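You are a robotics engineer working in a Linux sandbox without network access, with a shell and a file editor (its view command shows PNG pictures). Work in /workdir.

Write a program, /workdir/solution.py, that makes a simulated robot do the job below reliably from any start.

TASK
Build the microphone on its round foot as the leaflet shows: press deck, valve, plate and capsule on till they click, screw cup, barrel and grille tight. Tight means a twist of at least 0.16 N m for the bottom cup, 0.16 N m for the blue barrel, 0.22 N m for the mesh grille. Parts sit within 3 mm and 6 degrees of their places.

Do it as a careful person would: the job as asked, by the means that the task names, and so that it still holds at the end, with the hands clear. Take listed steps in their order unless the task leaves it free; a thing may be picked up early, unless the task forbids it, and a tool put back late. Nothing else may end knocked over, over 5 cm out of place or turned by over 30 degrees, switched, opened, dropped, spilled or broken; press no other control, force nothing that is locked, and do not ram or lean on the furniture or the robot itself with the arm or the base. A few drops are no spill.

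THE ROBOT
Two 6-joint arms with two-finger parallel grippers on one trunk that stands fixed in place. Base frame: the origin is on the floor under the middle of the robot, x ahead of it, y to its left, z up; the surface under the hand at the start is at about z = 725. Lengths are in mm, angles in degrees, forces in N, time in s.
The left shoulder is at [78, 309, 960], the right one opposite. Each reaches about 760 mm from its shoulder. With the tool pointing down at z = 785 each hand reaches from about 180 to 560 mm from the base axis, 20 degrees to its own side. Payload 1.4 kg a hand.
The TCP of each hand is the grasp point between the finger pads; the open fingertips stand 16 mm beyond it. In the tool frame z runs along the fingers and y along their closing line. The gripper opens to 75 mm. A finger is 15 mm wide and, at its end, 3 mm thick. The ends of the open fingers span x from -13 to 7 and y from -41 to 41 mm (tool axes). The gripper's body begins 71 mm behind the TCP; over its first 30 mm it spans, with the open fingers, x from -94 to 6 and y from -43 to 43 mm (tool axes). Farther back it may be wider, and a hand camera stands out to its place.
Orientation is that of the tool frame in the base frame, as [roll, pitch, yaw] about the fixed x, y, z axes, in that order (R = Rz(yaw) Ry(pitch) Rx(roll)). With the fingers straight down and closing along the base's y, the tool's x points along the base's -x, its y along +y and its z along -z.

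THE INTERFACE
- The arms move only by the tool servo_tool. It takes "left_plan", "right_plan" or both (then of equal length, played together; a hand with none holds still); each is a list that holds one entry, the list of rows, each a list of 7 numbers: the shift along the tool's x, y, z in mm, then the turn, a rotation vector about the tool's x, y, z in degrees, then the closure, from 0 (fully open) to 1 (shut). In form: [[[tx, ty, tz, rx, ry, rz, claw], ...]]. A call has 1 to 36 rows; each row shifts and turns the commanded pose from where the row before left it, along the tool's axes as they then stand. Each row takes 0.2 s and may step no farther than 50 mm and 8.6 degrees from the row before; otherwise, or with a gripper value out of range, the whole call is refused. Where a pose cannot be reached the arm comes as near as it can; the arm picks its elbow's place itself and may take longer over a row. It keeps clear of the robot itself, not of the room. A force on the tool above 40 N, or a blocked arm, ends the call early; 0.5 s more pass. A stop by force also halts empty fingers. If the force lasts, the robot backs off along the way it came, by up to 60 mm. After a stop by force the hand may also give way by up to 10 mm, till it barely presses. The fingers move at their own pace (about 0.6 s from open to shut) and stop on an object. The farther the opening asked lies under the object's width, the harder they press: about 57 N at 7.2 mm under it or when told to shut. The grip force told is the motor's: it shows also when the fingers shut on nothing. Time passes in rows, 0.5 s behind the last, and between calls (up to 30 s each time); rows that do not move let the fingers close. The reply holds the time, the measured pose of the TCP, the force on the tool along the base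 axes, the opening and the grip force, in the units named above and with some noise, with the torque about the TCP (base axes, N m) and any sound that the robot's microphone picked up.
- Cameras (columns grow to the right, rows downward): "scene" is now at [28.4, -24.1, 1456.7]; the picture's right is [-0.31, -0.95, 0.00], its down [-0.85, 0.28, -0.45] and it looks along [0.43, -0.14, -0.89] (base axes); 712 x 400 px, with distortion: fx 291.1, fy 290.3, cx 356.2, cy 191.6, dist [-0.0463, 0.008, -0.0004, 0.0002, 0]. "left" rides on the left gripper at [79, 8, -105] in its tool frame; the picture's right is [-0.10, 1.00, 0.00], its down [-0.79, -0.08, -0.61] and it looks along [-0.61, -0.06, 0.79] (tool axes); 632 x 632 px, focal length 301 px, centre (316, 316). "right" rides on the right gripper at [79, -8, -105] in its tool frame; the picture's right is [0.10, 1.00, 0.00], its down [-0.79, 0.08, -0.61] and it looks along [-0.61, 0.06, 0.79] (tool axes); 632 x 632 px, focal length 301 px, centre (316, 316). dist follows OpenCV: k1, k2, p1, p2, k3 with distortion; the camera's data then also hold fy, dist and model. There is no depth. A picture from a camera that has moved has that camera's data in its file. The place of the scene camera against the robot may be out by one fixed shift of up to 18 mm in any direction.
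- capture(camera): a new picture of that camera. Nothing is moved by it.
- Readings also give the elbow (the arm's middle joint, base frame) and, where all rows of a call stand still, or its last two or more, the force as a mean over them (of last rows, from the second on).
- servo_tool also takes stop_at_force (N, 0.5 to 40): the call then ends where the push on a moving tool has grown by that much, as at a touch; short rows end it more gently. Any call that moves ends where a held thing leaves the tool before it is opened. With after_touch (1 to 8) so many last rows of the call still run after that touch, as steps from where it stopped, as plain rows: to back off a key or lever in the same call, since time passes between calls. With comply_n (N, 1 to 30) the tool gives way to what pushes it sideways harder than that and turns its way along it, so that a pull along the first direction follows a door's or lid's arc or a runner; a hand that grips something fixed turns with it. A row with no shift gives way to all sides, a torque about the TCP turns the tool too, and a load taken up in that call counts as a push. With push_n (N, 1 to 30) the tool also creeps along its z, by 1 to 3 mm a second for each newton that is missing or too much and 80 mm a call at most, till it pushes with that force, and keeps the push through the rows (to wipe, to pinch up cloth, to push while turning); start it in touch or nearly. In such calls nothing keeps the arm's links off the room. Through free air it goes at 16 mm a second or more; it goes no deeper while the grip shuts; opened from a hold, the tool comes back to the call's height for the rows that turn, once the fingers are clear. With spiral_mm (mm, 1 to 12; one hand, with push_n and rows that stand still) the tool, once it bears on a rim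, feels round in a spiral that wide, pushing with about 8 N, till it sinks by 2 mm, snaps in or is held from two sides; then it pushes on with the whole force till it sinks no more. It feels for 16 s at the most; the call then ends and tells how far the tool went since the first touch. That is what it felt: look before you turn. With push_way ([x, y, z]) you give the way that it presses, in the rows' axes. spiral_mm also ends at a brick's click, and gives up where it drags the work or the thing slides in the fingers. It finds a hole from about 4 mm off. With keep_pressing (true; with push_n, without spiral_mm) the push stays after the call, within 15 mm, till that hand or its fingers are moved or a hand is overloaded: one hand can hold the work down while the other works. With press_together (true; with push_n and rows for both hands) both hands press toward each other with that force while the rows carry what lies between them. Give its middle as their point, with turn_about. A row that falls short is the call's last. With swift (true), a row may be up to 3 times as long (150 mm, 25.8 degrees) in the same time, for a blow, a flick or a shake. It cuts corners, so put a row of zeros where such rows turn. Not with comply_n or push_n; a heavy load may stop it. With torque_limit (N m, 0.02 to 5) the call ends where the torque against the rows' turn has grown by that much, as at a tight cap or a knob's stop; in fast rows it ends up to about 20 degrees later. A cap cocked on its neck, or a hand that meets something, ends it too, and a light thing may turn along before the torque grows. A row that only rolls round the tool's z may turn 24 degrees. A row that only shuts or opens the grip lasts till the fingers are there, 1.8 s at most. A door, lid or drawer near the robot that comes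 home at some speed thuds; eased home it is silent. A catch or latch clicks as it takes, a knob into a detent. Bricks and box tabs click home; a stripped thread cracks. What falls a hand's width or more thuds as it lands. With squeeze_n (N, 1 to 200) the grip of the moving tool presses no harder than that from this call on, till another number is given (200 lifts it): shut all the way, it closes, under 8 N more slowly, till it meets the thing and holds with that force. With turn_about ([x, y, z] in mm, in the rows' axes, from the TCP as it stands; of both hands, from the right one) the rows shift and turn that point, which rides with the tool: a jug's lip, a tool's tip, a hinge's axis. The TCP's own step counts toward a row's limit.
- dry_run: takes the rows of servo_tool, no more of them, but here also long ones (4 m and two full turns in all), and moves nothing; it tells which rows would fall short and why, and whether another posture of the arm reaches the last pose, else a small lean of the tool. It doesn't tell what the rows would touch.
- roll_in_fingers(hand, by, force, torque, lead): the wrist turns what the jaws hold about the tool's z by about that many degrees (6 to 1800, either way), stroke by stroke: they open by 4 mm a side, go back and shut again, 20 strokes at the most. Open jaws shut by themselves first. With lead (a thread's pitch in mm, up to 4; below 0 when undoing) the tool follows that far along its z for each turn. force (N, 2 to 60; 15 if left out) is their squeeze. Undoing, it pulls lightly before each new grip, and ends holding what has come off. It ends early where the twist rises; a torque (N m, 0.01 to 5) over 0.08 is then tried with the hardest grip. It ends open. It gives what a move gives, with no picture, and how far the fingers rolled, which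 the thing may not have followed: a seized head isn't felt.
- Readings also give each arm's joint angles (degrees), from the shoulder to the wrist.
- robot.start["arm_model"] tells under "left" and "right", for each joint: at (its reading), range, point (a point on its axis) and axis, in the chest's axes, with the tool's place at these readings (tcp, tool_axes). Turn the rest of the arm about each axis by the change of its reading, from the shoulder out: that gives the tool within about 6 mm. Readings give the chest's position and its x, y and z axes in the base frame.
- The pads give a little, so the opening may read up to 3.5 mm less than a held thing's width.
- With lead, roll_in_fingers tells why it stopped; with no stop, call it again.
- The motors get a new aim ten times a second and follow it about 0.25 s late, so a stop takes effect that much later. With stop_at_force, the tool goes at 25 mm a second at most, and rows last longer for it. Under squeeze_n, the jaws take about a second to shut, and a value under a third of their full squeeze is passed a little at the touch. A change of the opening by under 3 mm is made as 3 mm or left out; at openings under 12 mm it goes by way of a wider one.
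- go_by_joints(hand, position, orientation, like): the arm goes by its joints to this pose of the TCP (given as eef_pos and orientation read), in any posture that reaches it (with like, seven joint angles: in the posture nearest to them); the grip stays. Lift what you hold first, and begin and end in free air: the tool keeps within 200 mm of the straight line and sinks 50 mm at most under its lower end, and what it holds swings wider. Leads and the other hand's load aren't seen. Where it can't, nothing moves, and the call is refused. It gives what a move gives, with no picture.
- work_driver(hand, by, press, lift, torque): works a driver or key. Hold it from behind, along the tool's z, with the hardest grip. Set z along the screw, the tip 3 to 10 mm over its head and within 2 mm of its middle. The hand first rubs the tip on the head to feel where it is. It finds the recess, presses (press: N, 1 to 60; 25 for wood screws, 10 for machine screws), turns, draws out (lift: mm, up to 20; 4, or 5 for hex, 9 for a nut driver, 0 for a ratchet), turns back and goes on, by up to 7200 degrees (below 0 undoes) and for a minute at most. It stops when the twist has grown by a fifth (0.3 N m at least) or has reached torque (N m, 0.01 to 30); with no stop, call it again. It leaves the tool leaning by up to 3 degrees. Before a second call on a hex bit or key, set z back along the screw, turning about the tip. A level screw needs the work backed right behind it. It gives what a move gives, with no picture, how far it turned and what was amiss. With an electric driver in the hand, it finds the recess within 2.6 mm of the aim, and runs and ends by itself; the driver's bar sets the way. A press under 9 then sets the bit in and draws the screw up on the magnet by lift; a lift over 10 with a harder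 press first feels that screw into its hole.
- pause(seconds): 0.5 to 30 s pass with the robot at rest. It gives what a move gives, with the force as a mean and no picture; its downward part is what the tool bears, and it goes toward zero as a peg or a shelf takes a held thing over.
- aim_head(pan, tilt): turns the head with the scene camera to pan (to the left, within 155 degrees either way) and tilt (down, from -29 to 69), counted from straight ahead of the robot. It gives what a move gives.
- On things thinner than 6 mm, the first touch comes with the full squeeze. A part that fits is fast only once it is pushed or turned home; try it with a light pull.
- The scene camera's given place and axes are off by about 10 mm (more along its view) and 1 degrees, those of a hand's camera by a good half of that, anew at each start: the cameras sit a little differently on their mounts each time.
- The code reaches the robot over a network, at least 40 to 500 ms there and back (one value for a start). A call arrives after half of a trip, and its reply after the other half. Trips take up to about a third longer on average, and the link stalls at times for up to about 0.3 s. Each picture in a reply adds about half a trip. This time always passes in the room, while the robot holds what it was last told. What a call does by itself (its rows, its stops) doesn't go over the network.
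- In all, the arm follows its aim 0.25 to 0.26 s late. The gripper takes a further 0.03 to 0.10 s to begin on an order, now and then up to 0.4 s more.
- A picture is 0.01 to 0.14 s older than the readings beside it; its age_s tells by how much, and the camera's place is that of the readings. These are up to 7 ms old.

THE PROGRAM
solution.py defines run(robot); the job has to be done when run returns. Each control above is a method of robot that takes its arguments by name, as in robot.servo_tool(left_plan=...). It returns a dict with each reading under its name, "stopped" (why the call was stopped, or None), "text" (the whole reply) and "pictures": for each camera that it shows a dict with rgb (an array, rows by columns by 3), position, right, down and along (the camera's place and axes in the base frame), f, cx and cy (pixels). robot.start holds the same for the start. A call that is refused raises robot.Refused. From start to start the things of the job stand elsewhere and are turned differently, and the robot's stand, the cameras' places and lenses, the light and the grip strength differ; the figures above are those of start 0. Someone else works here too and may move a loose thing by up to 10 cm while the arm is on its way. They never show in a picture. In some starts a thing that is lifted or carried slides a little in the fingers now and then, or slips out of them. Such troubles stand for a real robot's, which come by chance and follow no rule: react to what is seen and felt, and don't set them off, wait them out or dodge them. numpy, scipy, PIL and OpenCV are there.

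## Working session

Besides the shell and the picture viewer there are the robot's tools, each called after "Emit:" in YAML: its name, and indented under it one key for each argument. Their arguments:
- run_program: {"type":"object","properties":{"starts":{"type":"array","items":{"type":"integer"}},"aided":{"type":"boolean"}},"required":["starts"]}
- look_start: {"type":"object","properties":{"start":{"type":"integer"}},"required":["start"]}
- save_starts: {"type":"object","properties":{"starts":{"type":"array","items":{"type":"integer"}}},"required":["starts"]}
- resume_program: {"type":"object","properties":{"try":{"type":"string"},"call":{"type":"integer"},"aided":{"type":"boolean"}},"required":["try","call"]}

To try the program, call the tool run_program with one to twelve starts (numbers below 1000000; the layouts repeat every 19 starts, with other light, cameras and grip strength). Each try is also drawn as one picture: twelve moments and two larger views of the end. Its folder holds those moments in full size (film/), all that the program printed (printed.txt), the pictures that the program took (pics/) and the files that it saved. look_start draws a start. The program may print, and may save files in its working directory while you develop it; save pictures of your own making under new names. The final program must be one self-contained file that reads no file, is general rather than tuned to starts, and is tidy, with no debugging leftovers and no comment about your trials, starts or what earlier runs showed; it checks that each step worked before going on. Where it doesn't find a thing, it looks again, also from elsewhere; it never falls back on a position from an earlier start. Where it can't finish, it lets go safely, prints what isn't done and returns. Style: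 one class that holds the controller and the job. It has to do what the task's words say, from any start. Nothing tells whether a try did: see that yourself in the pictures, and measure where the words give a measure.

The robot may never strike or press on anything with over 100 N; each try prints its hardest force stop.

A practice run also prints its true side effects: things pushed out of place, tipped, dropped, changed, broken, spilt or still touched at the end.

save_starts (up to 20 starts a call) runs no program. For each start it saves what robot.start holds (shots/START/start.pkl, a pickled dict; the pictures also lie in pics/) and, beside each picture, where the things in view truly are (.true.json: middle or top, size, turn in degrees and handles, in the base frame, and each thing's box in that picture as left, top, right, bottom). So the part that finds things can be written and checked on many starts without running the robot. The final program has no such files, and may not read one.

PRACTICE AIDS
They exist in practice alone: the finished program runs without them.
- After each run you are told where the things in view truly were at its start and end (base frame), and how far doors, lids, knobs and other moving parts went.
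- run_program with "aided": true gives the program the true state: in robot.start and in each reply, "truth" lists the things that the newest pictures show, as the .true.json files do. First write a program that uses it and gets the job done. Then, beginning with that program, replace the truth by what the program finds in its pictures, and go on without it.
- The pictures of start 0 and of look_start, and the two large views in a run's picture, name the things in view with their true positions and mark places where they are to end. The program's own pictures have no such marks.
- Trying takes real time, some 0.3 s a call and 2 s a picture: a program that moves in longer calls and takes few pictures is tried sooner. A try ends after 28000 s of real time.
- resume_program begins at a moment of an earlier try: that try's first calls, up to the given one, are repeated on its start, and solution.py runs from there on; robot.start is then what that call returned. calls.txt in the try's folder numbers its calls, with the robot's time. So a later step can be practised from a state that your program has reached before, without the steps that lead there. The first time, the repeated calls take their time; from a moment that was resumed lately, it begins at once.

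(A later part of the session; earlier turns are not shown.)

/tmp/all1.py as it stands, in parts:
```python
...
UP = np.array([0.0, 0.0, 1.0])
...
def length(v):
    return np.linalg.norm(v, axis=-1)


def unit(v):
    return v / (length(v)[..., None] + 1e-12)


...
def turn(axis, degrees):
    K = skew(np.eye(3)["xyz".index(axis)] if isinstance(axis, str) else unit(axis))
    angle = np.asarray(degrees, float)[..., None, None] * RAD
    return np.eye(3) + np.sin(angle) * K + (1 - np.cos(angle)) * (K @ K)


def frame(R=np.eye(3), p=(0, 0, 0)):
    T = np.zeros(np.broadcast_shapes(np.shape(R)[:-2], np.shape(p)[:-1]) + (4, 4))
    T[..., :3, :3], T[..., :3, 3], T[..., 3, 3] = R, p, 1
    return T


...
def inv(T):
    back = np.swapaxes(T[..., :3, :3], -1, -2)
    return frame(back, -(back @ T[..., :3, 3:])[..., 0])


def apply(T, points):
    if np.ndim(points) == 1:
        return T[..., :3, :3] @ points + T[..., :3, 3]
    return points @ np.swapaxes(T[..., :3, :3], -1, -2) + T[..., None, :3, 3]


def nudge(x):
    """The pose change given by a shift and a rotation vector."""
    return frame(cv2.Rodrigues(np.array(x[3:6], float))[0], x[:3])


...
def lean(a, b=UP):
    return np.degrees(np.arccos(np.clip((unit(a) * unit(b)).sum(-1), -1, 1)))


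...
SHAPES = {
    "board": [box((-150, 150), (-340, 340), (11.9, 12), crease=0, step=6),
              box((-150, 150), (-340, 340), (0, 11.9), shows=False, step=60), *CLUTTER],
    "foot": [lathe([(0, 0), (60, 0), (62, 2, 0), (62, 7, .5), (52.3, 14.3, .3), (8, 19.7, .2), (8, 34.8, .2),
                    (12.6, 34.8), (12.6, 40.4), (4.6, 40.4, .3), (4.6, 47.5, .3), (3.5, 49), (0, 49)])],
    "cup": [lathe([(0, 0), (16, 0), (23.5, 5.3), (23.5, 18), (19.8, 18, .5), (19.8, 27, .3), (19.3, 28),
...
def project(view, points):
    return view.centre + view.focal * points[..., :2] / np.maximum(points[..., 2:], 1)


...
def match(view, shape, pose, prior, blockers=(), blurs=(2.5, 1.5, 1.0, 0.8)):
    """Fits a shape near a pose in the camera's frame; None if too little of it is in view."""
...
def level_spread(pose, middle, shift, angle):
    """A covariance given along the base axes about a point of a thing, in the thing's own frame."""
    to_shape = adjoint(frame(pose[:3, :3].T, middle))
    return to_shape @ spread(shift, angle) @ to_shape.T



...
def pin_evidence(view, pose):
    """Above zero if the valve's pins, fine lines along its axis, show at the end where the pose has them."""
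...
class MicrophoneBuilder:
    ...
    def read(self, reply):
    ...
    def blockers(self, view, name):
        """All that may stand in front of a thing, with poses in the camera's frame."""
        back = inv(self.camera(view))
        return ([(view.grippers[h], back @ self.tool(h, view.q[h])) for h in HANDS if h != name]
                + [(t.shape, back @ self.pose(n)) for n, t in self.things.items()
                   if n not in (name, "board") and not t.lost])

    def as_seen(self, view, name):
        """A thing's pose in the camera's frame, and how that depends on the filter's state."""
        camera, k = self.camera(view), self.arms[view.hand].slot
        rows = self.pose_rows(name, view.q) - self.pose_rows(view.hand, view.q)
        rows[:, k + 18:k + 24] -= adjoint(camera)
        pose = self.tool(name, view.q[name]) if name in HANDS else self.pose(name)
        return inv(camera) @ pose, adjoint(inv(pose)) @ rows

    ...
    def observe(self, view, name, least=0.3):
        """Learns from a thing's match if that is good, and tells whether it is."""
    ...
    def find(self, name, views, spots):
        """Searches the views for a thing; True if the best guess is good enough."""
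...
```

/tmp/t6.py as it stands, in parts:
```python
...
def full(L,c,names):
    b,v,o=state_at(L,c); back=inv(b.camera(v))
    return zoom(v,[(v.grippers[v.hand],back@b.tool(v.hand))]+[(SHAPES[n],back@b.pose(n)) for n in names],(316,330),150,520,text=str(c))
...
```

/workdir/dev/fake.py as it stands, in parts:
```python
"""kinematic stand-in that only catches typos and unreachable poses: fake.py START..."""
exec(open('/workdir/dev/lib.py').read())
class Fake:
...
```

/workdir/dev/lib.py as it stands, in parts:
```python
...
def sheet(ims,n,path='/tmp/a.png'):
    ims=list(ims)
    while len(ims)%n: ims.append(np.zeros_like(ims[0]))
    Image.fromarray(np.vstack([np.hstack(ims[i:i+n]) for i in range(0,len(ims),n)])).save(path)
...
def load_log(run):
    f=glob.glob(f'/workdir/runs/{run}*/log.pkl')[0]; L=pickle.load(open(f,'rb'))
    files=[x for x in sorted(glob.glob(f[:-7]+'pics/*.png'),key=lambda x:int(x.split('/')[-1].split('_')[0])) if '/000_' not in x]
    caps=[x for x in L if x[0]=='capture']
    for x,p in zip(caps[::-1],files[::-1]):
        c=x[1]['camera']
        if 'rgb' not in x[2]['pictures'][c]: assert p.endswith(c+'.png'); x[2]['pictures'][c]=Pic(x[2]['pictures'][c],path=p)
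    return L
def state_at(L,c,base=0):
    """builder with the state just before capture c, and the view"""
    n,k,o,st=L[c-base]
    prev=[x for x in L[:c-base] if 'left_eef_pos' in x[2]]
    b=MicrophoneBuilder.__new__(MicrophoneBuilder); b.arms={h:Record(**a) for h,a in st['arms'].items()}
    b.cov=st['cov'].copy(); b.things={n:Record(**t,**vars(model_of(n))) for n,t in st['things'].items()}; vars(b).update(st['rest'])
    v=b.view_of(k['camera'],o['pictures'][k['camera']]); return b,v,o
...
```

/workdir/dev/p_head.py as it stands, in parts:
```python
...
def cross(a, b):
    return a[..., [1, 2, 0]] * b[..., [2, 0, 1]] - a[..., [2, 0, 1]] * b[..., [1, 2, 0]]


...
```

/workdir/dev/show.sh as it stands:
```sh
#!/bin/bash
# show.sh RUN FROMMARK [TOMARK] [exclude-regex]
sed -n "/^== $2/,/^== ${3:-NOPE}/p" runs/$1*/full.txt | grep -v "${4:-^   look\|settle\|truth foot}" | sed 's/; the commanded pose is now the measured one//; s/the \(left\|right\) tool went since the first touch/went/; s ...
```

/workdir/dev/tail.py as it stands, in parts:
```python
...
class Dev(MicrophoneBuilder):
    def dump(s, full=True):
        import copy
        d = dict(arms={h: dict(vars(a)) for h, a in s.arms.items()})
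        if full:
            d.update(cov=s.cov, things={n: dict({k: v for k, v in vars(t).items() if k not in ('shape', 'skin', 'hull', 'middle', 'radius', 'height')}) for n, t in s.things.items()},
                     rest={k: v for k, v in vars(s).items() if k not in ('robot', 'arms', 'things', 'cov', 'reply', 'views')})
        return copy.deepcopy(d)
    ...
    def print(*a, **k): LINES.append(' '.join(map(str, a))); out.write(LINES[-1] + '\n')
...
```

View /tmp/a.png

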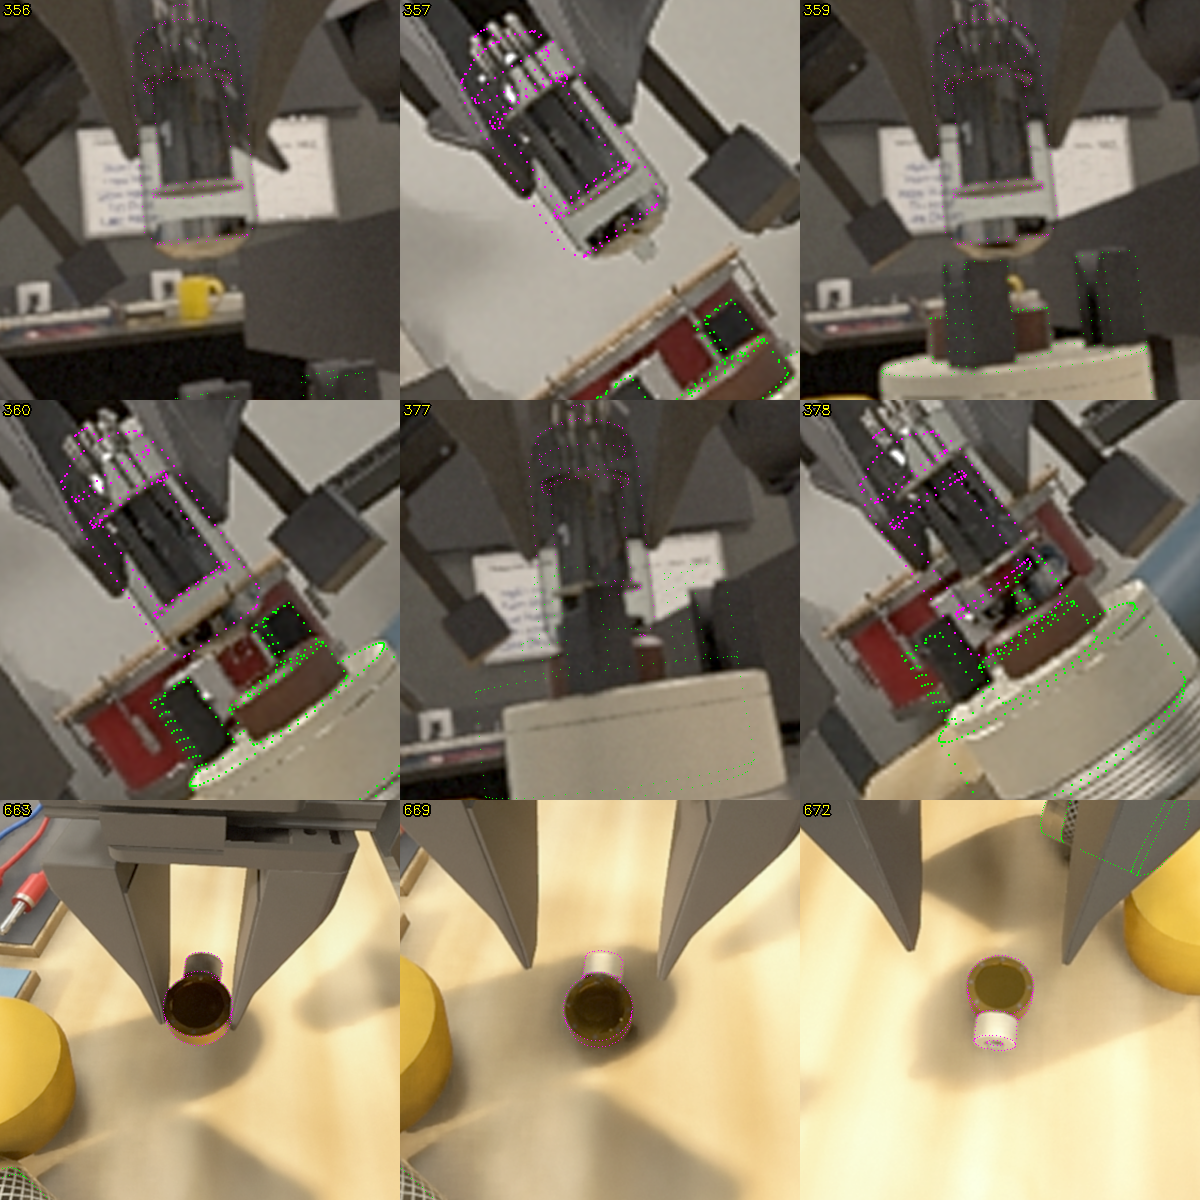

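```bash
cd /workdir; for s in runs/02[12]_start*; do [ -f $s/full.txt ] && echo "$s $(grep -h "pins\|plan valve\|valve_held\|reconsider valve\|valve_done" $s/full.txt | awk '/pins/{printf "%s%s ", $2, ($3=="True"?"F":"")} /plan valve/{printf "| "} /reconsider/{printf "R%s ", substr($3,1,1)} /valve_held/{printf "HELD "} /valve_done/{printf "DONE"}')"; done | cut -c6-200;  W=170 dev/show.sh 022_start79 deck_done valve_held "settle\|truth foot"
```

```text
021_start58 | 1.29 3.05 HELD DONE
021_start59 
021_start63 
021_start64 
021_start66 
021_start67 | RT 1.01 | 1.24 1.47 1.73 | 3.33 4.55 HELD | 4.91 5.47 5.65 | 5.52 5.61 HELD 
021_start68 | 1.83 3.55 4.19 | 5.12 6.29 HELD 7.55 | 8.31 9.14 HELD 
021_start70 
021_start71 | 0.21F | 0.27 0.61 HELD 0.73 | 0.75 1.20 HELD DONE
021_start72 | 0.50F | 0.88 1.28 HELD 
021_start73 
021_start74 
022_start76 | 0.95 1.41 HELD DONE
022_start77 
022_start78 | RT 0.32F | RF | RF | RF 
022_start79 | 0.21F | 0.50 0.21 0.10 | 0.05 0.10 HELD 0.20F | 0.13 0.84 1.28 | 2.13 3.36 HELD DONE
022_start80 | 1.23 2.94 3.91 | 5.04 6.09 HELD DONE
022_start81 
022_start82 | 0.94 1.63 HELD DONE
022_start83 | | | | | | | | | RT 0.25 | 1.56 2.81 3.87 | 4.26 5.18 HELD DONE
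022_start84 | 0.87 0.89 HELD DONE
022_start85 
022_start86 | 0.85 1.52 1.89 | 3.33 4.90 HELD DONE
022_start87 | 1.87 3.26 4.94 | 5.71 6.44 HELD DONE
== deck_done call 314 t 515.3
 plan valve 3.4s left rank 2 slant -90 steep 2 open 27 cost 40 -> LIE 359,171
 look 316 l left 0.82/10/0.0 stand 0.71/3/0.6 foot 0.75/19/0.5 valve 0.48/1/0.2
 pins 0.21 True
 plan valve 2.2s left rank 1 slant 90 steep 2 open 40 cost 24 -> LIE 340,182
 look 318 l left 0.85/0/0.0 stand 0.70/3/0.3 foot 0.78/7/0.5 valve 0.42/0/0.1
 pins 0.50 False
 look 320 l left 0.85/0/0.0 stand 0.72/2/0.1 foot 0.77/3/0.3 valve 0.34/1/0.4
 pins 0.21 False
 grip l (0.0, 40) 16.8 33.9 t 543.2
 look 330 l left 0.77/8/0.0 stand 0.70/3/0.4 foot 0.77/7/0.2 valve 0.50/2/1.0
 look 332 l left 0.74/7/0.0 card 0.82/9/1.0 rack 0.76/7/0.6 valve 0.52/2/0.8
 grip l (33.8,) 33.6 0.0 t 557.6
 look 337 l left 0.82/2/0.0 card 0.77/15/1.8 rack 0.80/4/0.4 valve 0.42/4/1.2
 pins 0.10 False
 plan valve 1.8s left rank 2 slant 68 steep 23 open 40 cost 29 fit
 look 339 l left 0.83/0/0.0 card 0.61/24/2.3 rack 0.72/21/1.0 plate 0.71/2/0.4 valve 0.38/5/0.7
 pins 0.05 False
 look 341 l left 0.78/1/0.0 card 0.60/16/1.1 rack 0.73/10/0.4 plate 0.71/2/0.3 valve 0.36/6/0.5
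 pins 0.10 False
 grip l (0.0, 40) 16.8 34.6 t 579.3
 look 351 l left 0.76/7/0.0 card 0.57/10/1.3 rack 0.75/9/0.5 plate 0.72/1/0.2 valve 0.40/2/0.9
 truth valve [340.0, 158.0, 789.0] yaw 179.0 tilt 92 [777.0, 802.0] {} | est [339.72 161.64 789.32] tilt 87.9
== valve_held call 351 t 581.3
```

```bash
cd /workdir; cat > /tmp/c18.py <<'E'
import sys,re; sys.path.insert(0,'/workdir/dev'); sys.path.insert(0,'/tmp')
from lib import *
FLIP=frame(turn("x", 180), (0, 0, 45.6))
D=[]
for f in sorted(glob.glob('/workdir/runs/0[12][0-9]_start*/full.txt')):
    run=f.split('/')[-2]; txt=open(f).read()
    if 'plan valve' not in txt or int(run[:3])<17 or not os.path.exists(f[:-8]+'log.pkl'): continue
    i=txt.index('plan valve'); j=txt.find('== valve_in',i); j=j if j>0 else len(txt)
    calls=[int(m[1]) for m in re.finditer(r'look (\d+) . .*valve 0\.[3-9]',txt[i:j])][:14]
    try: L=load_log(run)
    except Exception as e: print(run,e); continue
    base=0
    for c in calls:
        try: b,v,o=state_at(L,c)
        except Exception as e: print(run,c,repr(e)); break
        if length(apply(b.as_seen(v,'valve')[0],UP*22))>240: continue
        b.observe(v,v.hand); seen=b.as_seen(v,'valve')[0]; bl=b.blockers(v,'valve')
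        fits=[match(v,SHAPES['valve'],P,level_spread(P,UP*22.8,1.5,2),bl) for P in (seen,seen@FLIP)]
        if not all(fits): continue
        poses=[P@nudge(f.x) for P,f in zip((seen,seen@FLIP),fits)]
        k=int(fits[1].score>fits[0].score); pose=poses[k]@(FLIP if k else np.eye(4))
        along,across=np.mgrid[-3:48.7:0.25,-12:12.1:0.25,0:1][:2]
        pts=along*UP+across*unit(np.cross(UP,inv(pose)[:3,3]))
        strip=cv2.remap(v.rgb,project(v,apply(pose,pts)).astype(np.float32),None,cv2.INTER_CUBIC)
        D.append(dict(run=run,c=c,strip=strip,s=[f.score for f in fits],pins=pin_evidence(v,pose),held=b.things['valve'].holder,hand=v.hand,ang=lean(inv(pose)[:3,3]-UP*22),d=length(apply(pose,UP*22))))
pickle.dump(D,open('/tmp/valves.pkl','wb')); print(len(D))
ims=[]
for k,d in enumerate(D):
    im=np.ascontiguousarray((255*(d['strip'][::-1]/255.)**.7).astype(np.uint8)); im=cv2.resize(im,None,fx=.66,fy=.66)
    for y,t in ((9,f"{k} {d['run'][9:]}"),(122,f"{d['pins']:.1f}"),(133,f"{(d['s'][0]-d['s'][1])*100:.0f}")): cv2.putText(im,t,(1,y),0,.35,(255,255,0),1)
    ims.append(im)
sheet(ims,24)
E
OMP_NUM_THREADS=1 python /tmp/c18.py
```

```text
220
```

View /tmp/a.png

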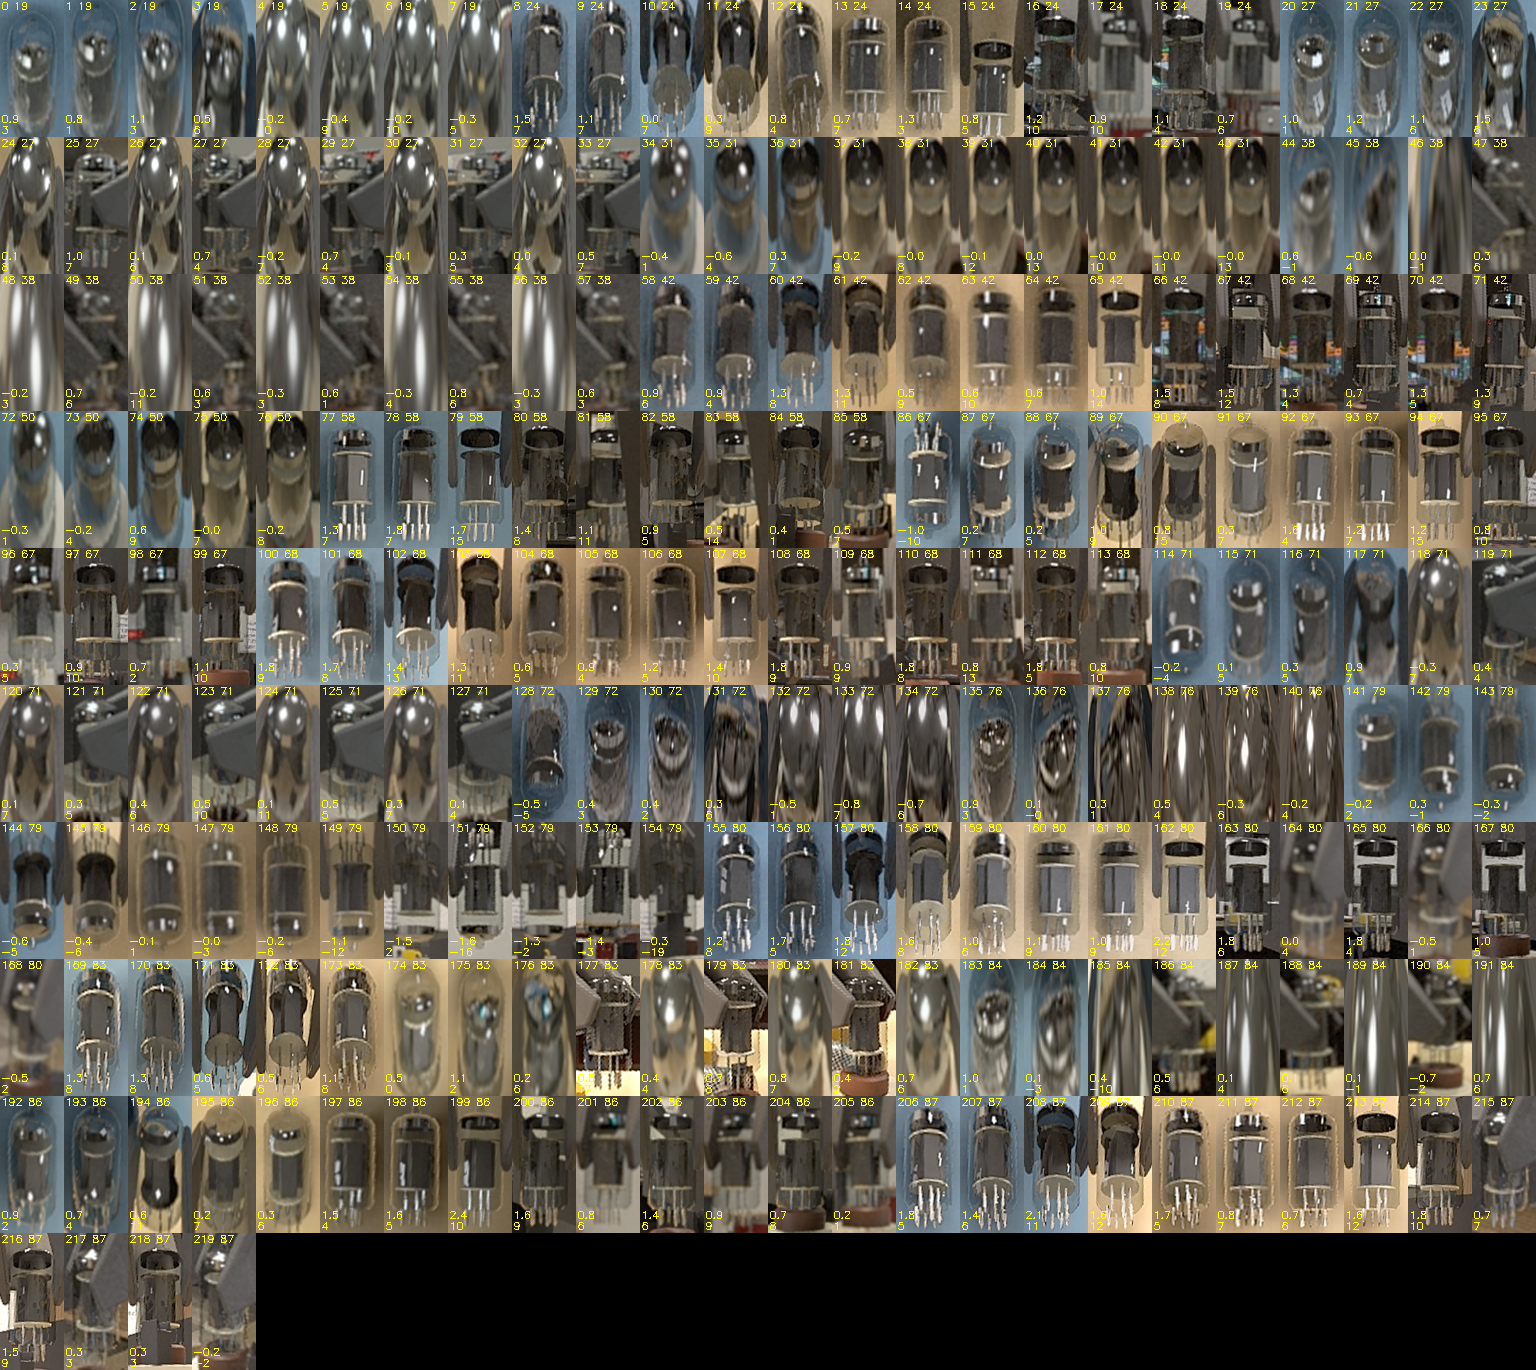

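```bash
cd /workdir; cat src/b_solid.py | sed -n 1,60p; cat /tmp/c6.py | head -30; W=170 dev/show.sh 022_start86 valve_done card_done "settle\|truth foot\|pre-wig" | grep -v "look.*card 0\.[4-9][0-9]/[0-9]*/[01]" | head -50
```

```text
# ---------------------------------------------------------------- solid models

CELL = 0.25


def lathe(profile, pose=np.eye(4), clear=False, shows=True):
    """A turned body. Its profile lists radius, height and how well a crease there shows."""
    corners = np.array([(*v, 1)[:3] for v in profile], float)
    steps = np.roll(corners[:, :2], -1, 0) - corners[:, :2]
    normals = unit(steps[:, ::-1] * [1, -1])
    rings, sides = [], []
    for k, corner in enumerate(corners):
        if corner[0] > 0:
            n = int(np.clip(corner[0] * 4, 12, 140))
            angles = (np.arange(n) + 0.37 * k) * 2 * np.pi / n
            rings.append(np.c_[angles, np.tile([*corner, *normals[k - 1], *normals[k]], (n, 1))])
        if normals[k, 0] > 0.05:
            n = max(1, int(length(steps[k]) / 1.6))
            along = np.outer((np.arange(n) + 0.5) / n, steps[k])
            sides.append(np.c_[corner[:2] + along, np.tile(normals[k], (n, 1))])
    radius, low, high = corners[:, 0].max(), corners[:, 1].min(), corners[:, 1].max()
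    inside = np.zeros((int((high - low + 16) / CELL), int((radius + 8) / CELL)), np.uint8)
    polygon = np.round((corners[:, :2] - [0, low - 8]) / CELL * 16 - 8).astype(np.int32)
    cv2.fillPoly(inside, [polygon], 1, shift=4)
    field = (cv2.distanceTransform(1 - inside, cv2.DIST_L2, 5) - cv2.distanceTransform(inside, cv2.DIST_L2, 5))
    return Record(planes=None, pose=pose, back=inv(pose), rings=np.vstack(rings), sides=np.vstack(sides),
                  field=(field + inside) * CELL, low=low - 8, clear=clear, shows=shows,
                  middle=apply(pose, UP * (low + high) / 2), radius=np.hypot(radius, (high - low) / 2))


def convex(corners, crease=1.0, shows=True, step=1.6):
    """The convex body spanned by the corners. One that doesn't show only hides what lies behind it."""
    corners = np.array(corners, float)
    hull = ConvexHull(corners)
    edges = []
    for i, j in ((i, j) for i, near in enumerate(hull.neighbors) for j in near if i < j):
        a, b = corners[np.intersect1d(hull.simplices[i], hull.simplices[j])]
        angle, n = lean(hull.equations[i, :3], hull.equations[j, :3]), max(1, int(length(b - a) / step))
        if angle > 0.5:
            points = a + np.outer((np.arange(n) + 0.5) / n, b - a)
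            edges.append(np.c_[points, np.tile([*unit(b - a), i, j, crease * (angle > 30)], (n, 1))])
    middle = (corners.min(0) + corners.max(0)) / 2
    return Record(planes=hull.equations, edges=np.vstack(edges), clear=False, shows=shows,
                  middle=middle, radius=length(corners - middle).max())


def box(xs, ys, zs, **options):
    return convex([(x, y, z) for x in xs for y in ys for z in zs], **options)


def body_distance(body, points):
    """The distance of points from a body, below zero inside it."""
    if body.planes is not None:
        return (points @ body.planes[:, :3].T + body.planes[:, 3]).max(-1)
    local = points @ body.back[:3, :3].T + body.back[:3, 3]
    row, column = (local[..., 2] - body.low) / CELL, np.hypot(local[..., 0], local[..., 1]) / CELL
    i, j = np.clip(row, 0, len(body.field) - 1), np.minimum(column, body.field.shape[1] - 1)
    return body.field[i.astype(int), j.astype(int)] + np.hypot(row - i, column - j) * CELL

exec(open('/workdir/dev/lib.py').read())
for s,cs in ((80,(900,909,910,913)),(85,(678,684,685)),(84,(852,))):
    L=load_log(f'022_start{s}')
    for c in cs:
        b,v,o=state_at(L,c); b.observe(v,v.hand); th=b.things['windscreen']; y=inv(th.pose)[:3,1]*[1,1,0]; y=unit(y); x=np.cross(y,UP); w=b.arms[th.holder].width
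        out=[]
        for sx in (1,1.04,1.08,1.13):
            T=frame(np.eye(3)+(w/60-1)*np.outer(y,y)+(sx-1)*np.outer(x,x))
            th.shape=[Record(**{**vars(bd),'pose':T,'back':np.linalg.inv(T)}) for bd in SHAPES['windscreen']]
            f=b.compare(v,'windscreen',b.slide_doubt('windscreen',6,5)); out.append(f'{sx}: {f.score:.2f} {(th.pose@nudge(f.x))[:3,3].round()}')
        print(s,c,v.hand,w,' '.join(out))
== valve_done call 500 t 975.3
 plan card 0.1s left rank 0 slant 0 steep 2 open 24 cost 21 fit
 reconsider card False was 0.50 rival [0.2 0.64] shift [ 0.22 -0.33 -1.03] turn 2
 ! 505 servo_tool 988.6 {'left hand out of reach, approached as far as the arm can': 'row 1 (row 1: joint 6 at its end (1 is at the shoulder); short by 9.0 mm and 1.0 deg
 ! 506 servo_tool 989.8 {'left hand out of reach, approached as far as the arm can': 'row 1 (row 1: joint 6 at its end (1 is at the shoulder); short by 17.0 mm and 3.0 de
 grip l (0.0, 200) 0.0 39.0 t 991.1
 SLIDE card [-15.07 -1.96 10.16] [ 4.93 -11.29 -8.74]
 truth card [461.0, 198.0, 767.0] yaw -90.0 tilt 2 [737.0, 797.0] {} | est [445.33 189.96 756.53] tilt 15.5
== card_held call 508 t 991.1
Trouble: the left hand can't reach the seat of the card.
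TROUBLE 508 RuntimeError("the left hand can't reach the seat of the card") work_postures:1595 < bring:1610 < bring:2125 < mount:1801
== trouble508 call 508 t 991.1
 SLIDE card [-15.34 -3.18 35.09] [ 1.09 3.36 -2.22]
 look 512 l left 0.78/83/0.0! barre 0.62/7/1.6 stand 0.70/14/0.2 card 0.39/14/1.1 card 0.47/10/38.4
 grip l (17.6,) 18.0 0.0 t 1009.4
 look 517 l left 0.84/5/0.0 barre 0.61/3/0.6 stand 0.78/21/0.2 card 0.53/5/4.7
 plan card 0.1s left rank 0 slant 0 steep 4 open 24 cost 22 fit
 look 519 l left 0.86/3/0.0 barre 0.61/3/0.2 stand 0.73/1/0.2 card 0.56/9/3.2
 grip l (0.0, 200) 1.1 50.2 t 1037.4
 truth card [459.0, 198.0, 822.0] yaw -91.0 tilt 4 [792.0, 852.0] {} | est [458.16 195.55 820. ] tilt 4.0
== card_held call 531 t 1039.7
 watch right True 0.6s dist 222 slope 31 bearing 125 q [ 4.63 40.53 33.86 55.15 55.89 98.34]
 SLIDE card [-0.06 2.41 -3.85] [-2.12 -1.08 -1.09]
 look 542 l left 0.74/34/0.0! plate 0.77/2/0.4 stand 0.77/2/0.3 foot 0.85/1/0.1 cup 0.58/3/0.1 deck 0.53/4/0.1 valve 0.48/2/0.1 card 0.51/18/2.8
 rel dipped card [-0.04 -0.14 12.23] tilt [ 0.73 -0.03] t 1086.2 F [-1.4 2.3 1. ] [-0.02, 0.02, -0.03] w 1.1
 rel entered card [0.67 0.46 7.69] tilt [-0.64 -0.23] t 1088.3 F [ 2.1 -5.6 0.1] [0.06, -0.02, 0.02] w 1.1
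== card_in call 559 t 1088.3
 rel dipped card [1.32 0.8 3.59] tilt [-0.52 0.17] t 1098.9 F [-2.1 3.1 2.9] [-0.04, -0.02, 0.04] w 1.1
 grip l (13.6,) 13.0 0.1 t 1101.5
 look 568 l left 0.74/10/0.0 plate 0.77/1/0.4 stand 0.72/1/0.1 foot 0.83/2/0.1 cup 0.61/6/0.1 deck 0.52/6/0.1 valve 0.50/6/0.1 card 0.37/8/1.1
 rel left card [-0.34 -0.75 2.88] tilt [1.13 1.64] t 1103.7
 truth card [248.0, -3.0, 839.0] yaw -87.0 tilt 1 [809.0, 869.0] {} | est [247.3 -4.79 838.98] tilt 1.4
== card_left call 569 t 1103.7
Trouble: the card isn't home.
TROUBLE 569 RuntimeError("the card isn't home") confirm:1789 < confirm:2126 < mount:1817 < persist:1968
== trouble569 call 569 t 1103.7
 look 571 l left 0.79/3/0.0 foot 0.88/2/0.6 plate 0.77/1/0.2 card 0.35/9/0.6
 grip l (0.0, 200) 1.1 50.5 t 1119.1
 rel dipped card [0.47 0.15 1.79] tilt [-1.17 -0.34] t 1131.7 F [-0.1 1.7 2.4] [-0.05, 0.02, 0.02] w 1.1
 grip l (13.6,) 13.9 0.1 t 1134.3
 look 589 l left 0.72/9/0.0 plate 0.80/0/0.0 stand 0.76/2/0.2 foot 0.84/1/0.1 cup 0.59/3/0.1 deck 0.47/8/0.1 valve 0.51/2/0.0 card 0.39/9/1.5
 rel left card [ 0.52 -0.96 0.47] tilt [0.12 0.78] t 1136.5
 truth card [247.0, -2.0, 839.0] yaw -86.0 tilt 0 [809.0, 869.0] {} | est [246.72 -5.21 836.59] tilt 0.1
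== card_left call 590 t 1136.5
== card_done call 590 t 1136.5
```

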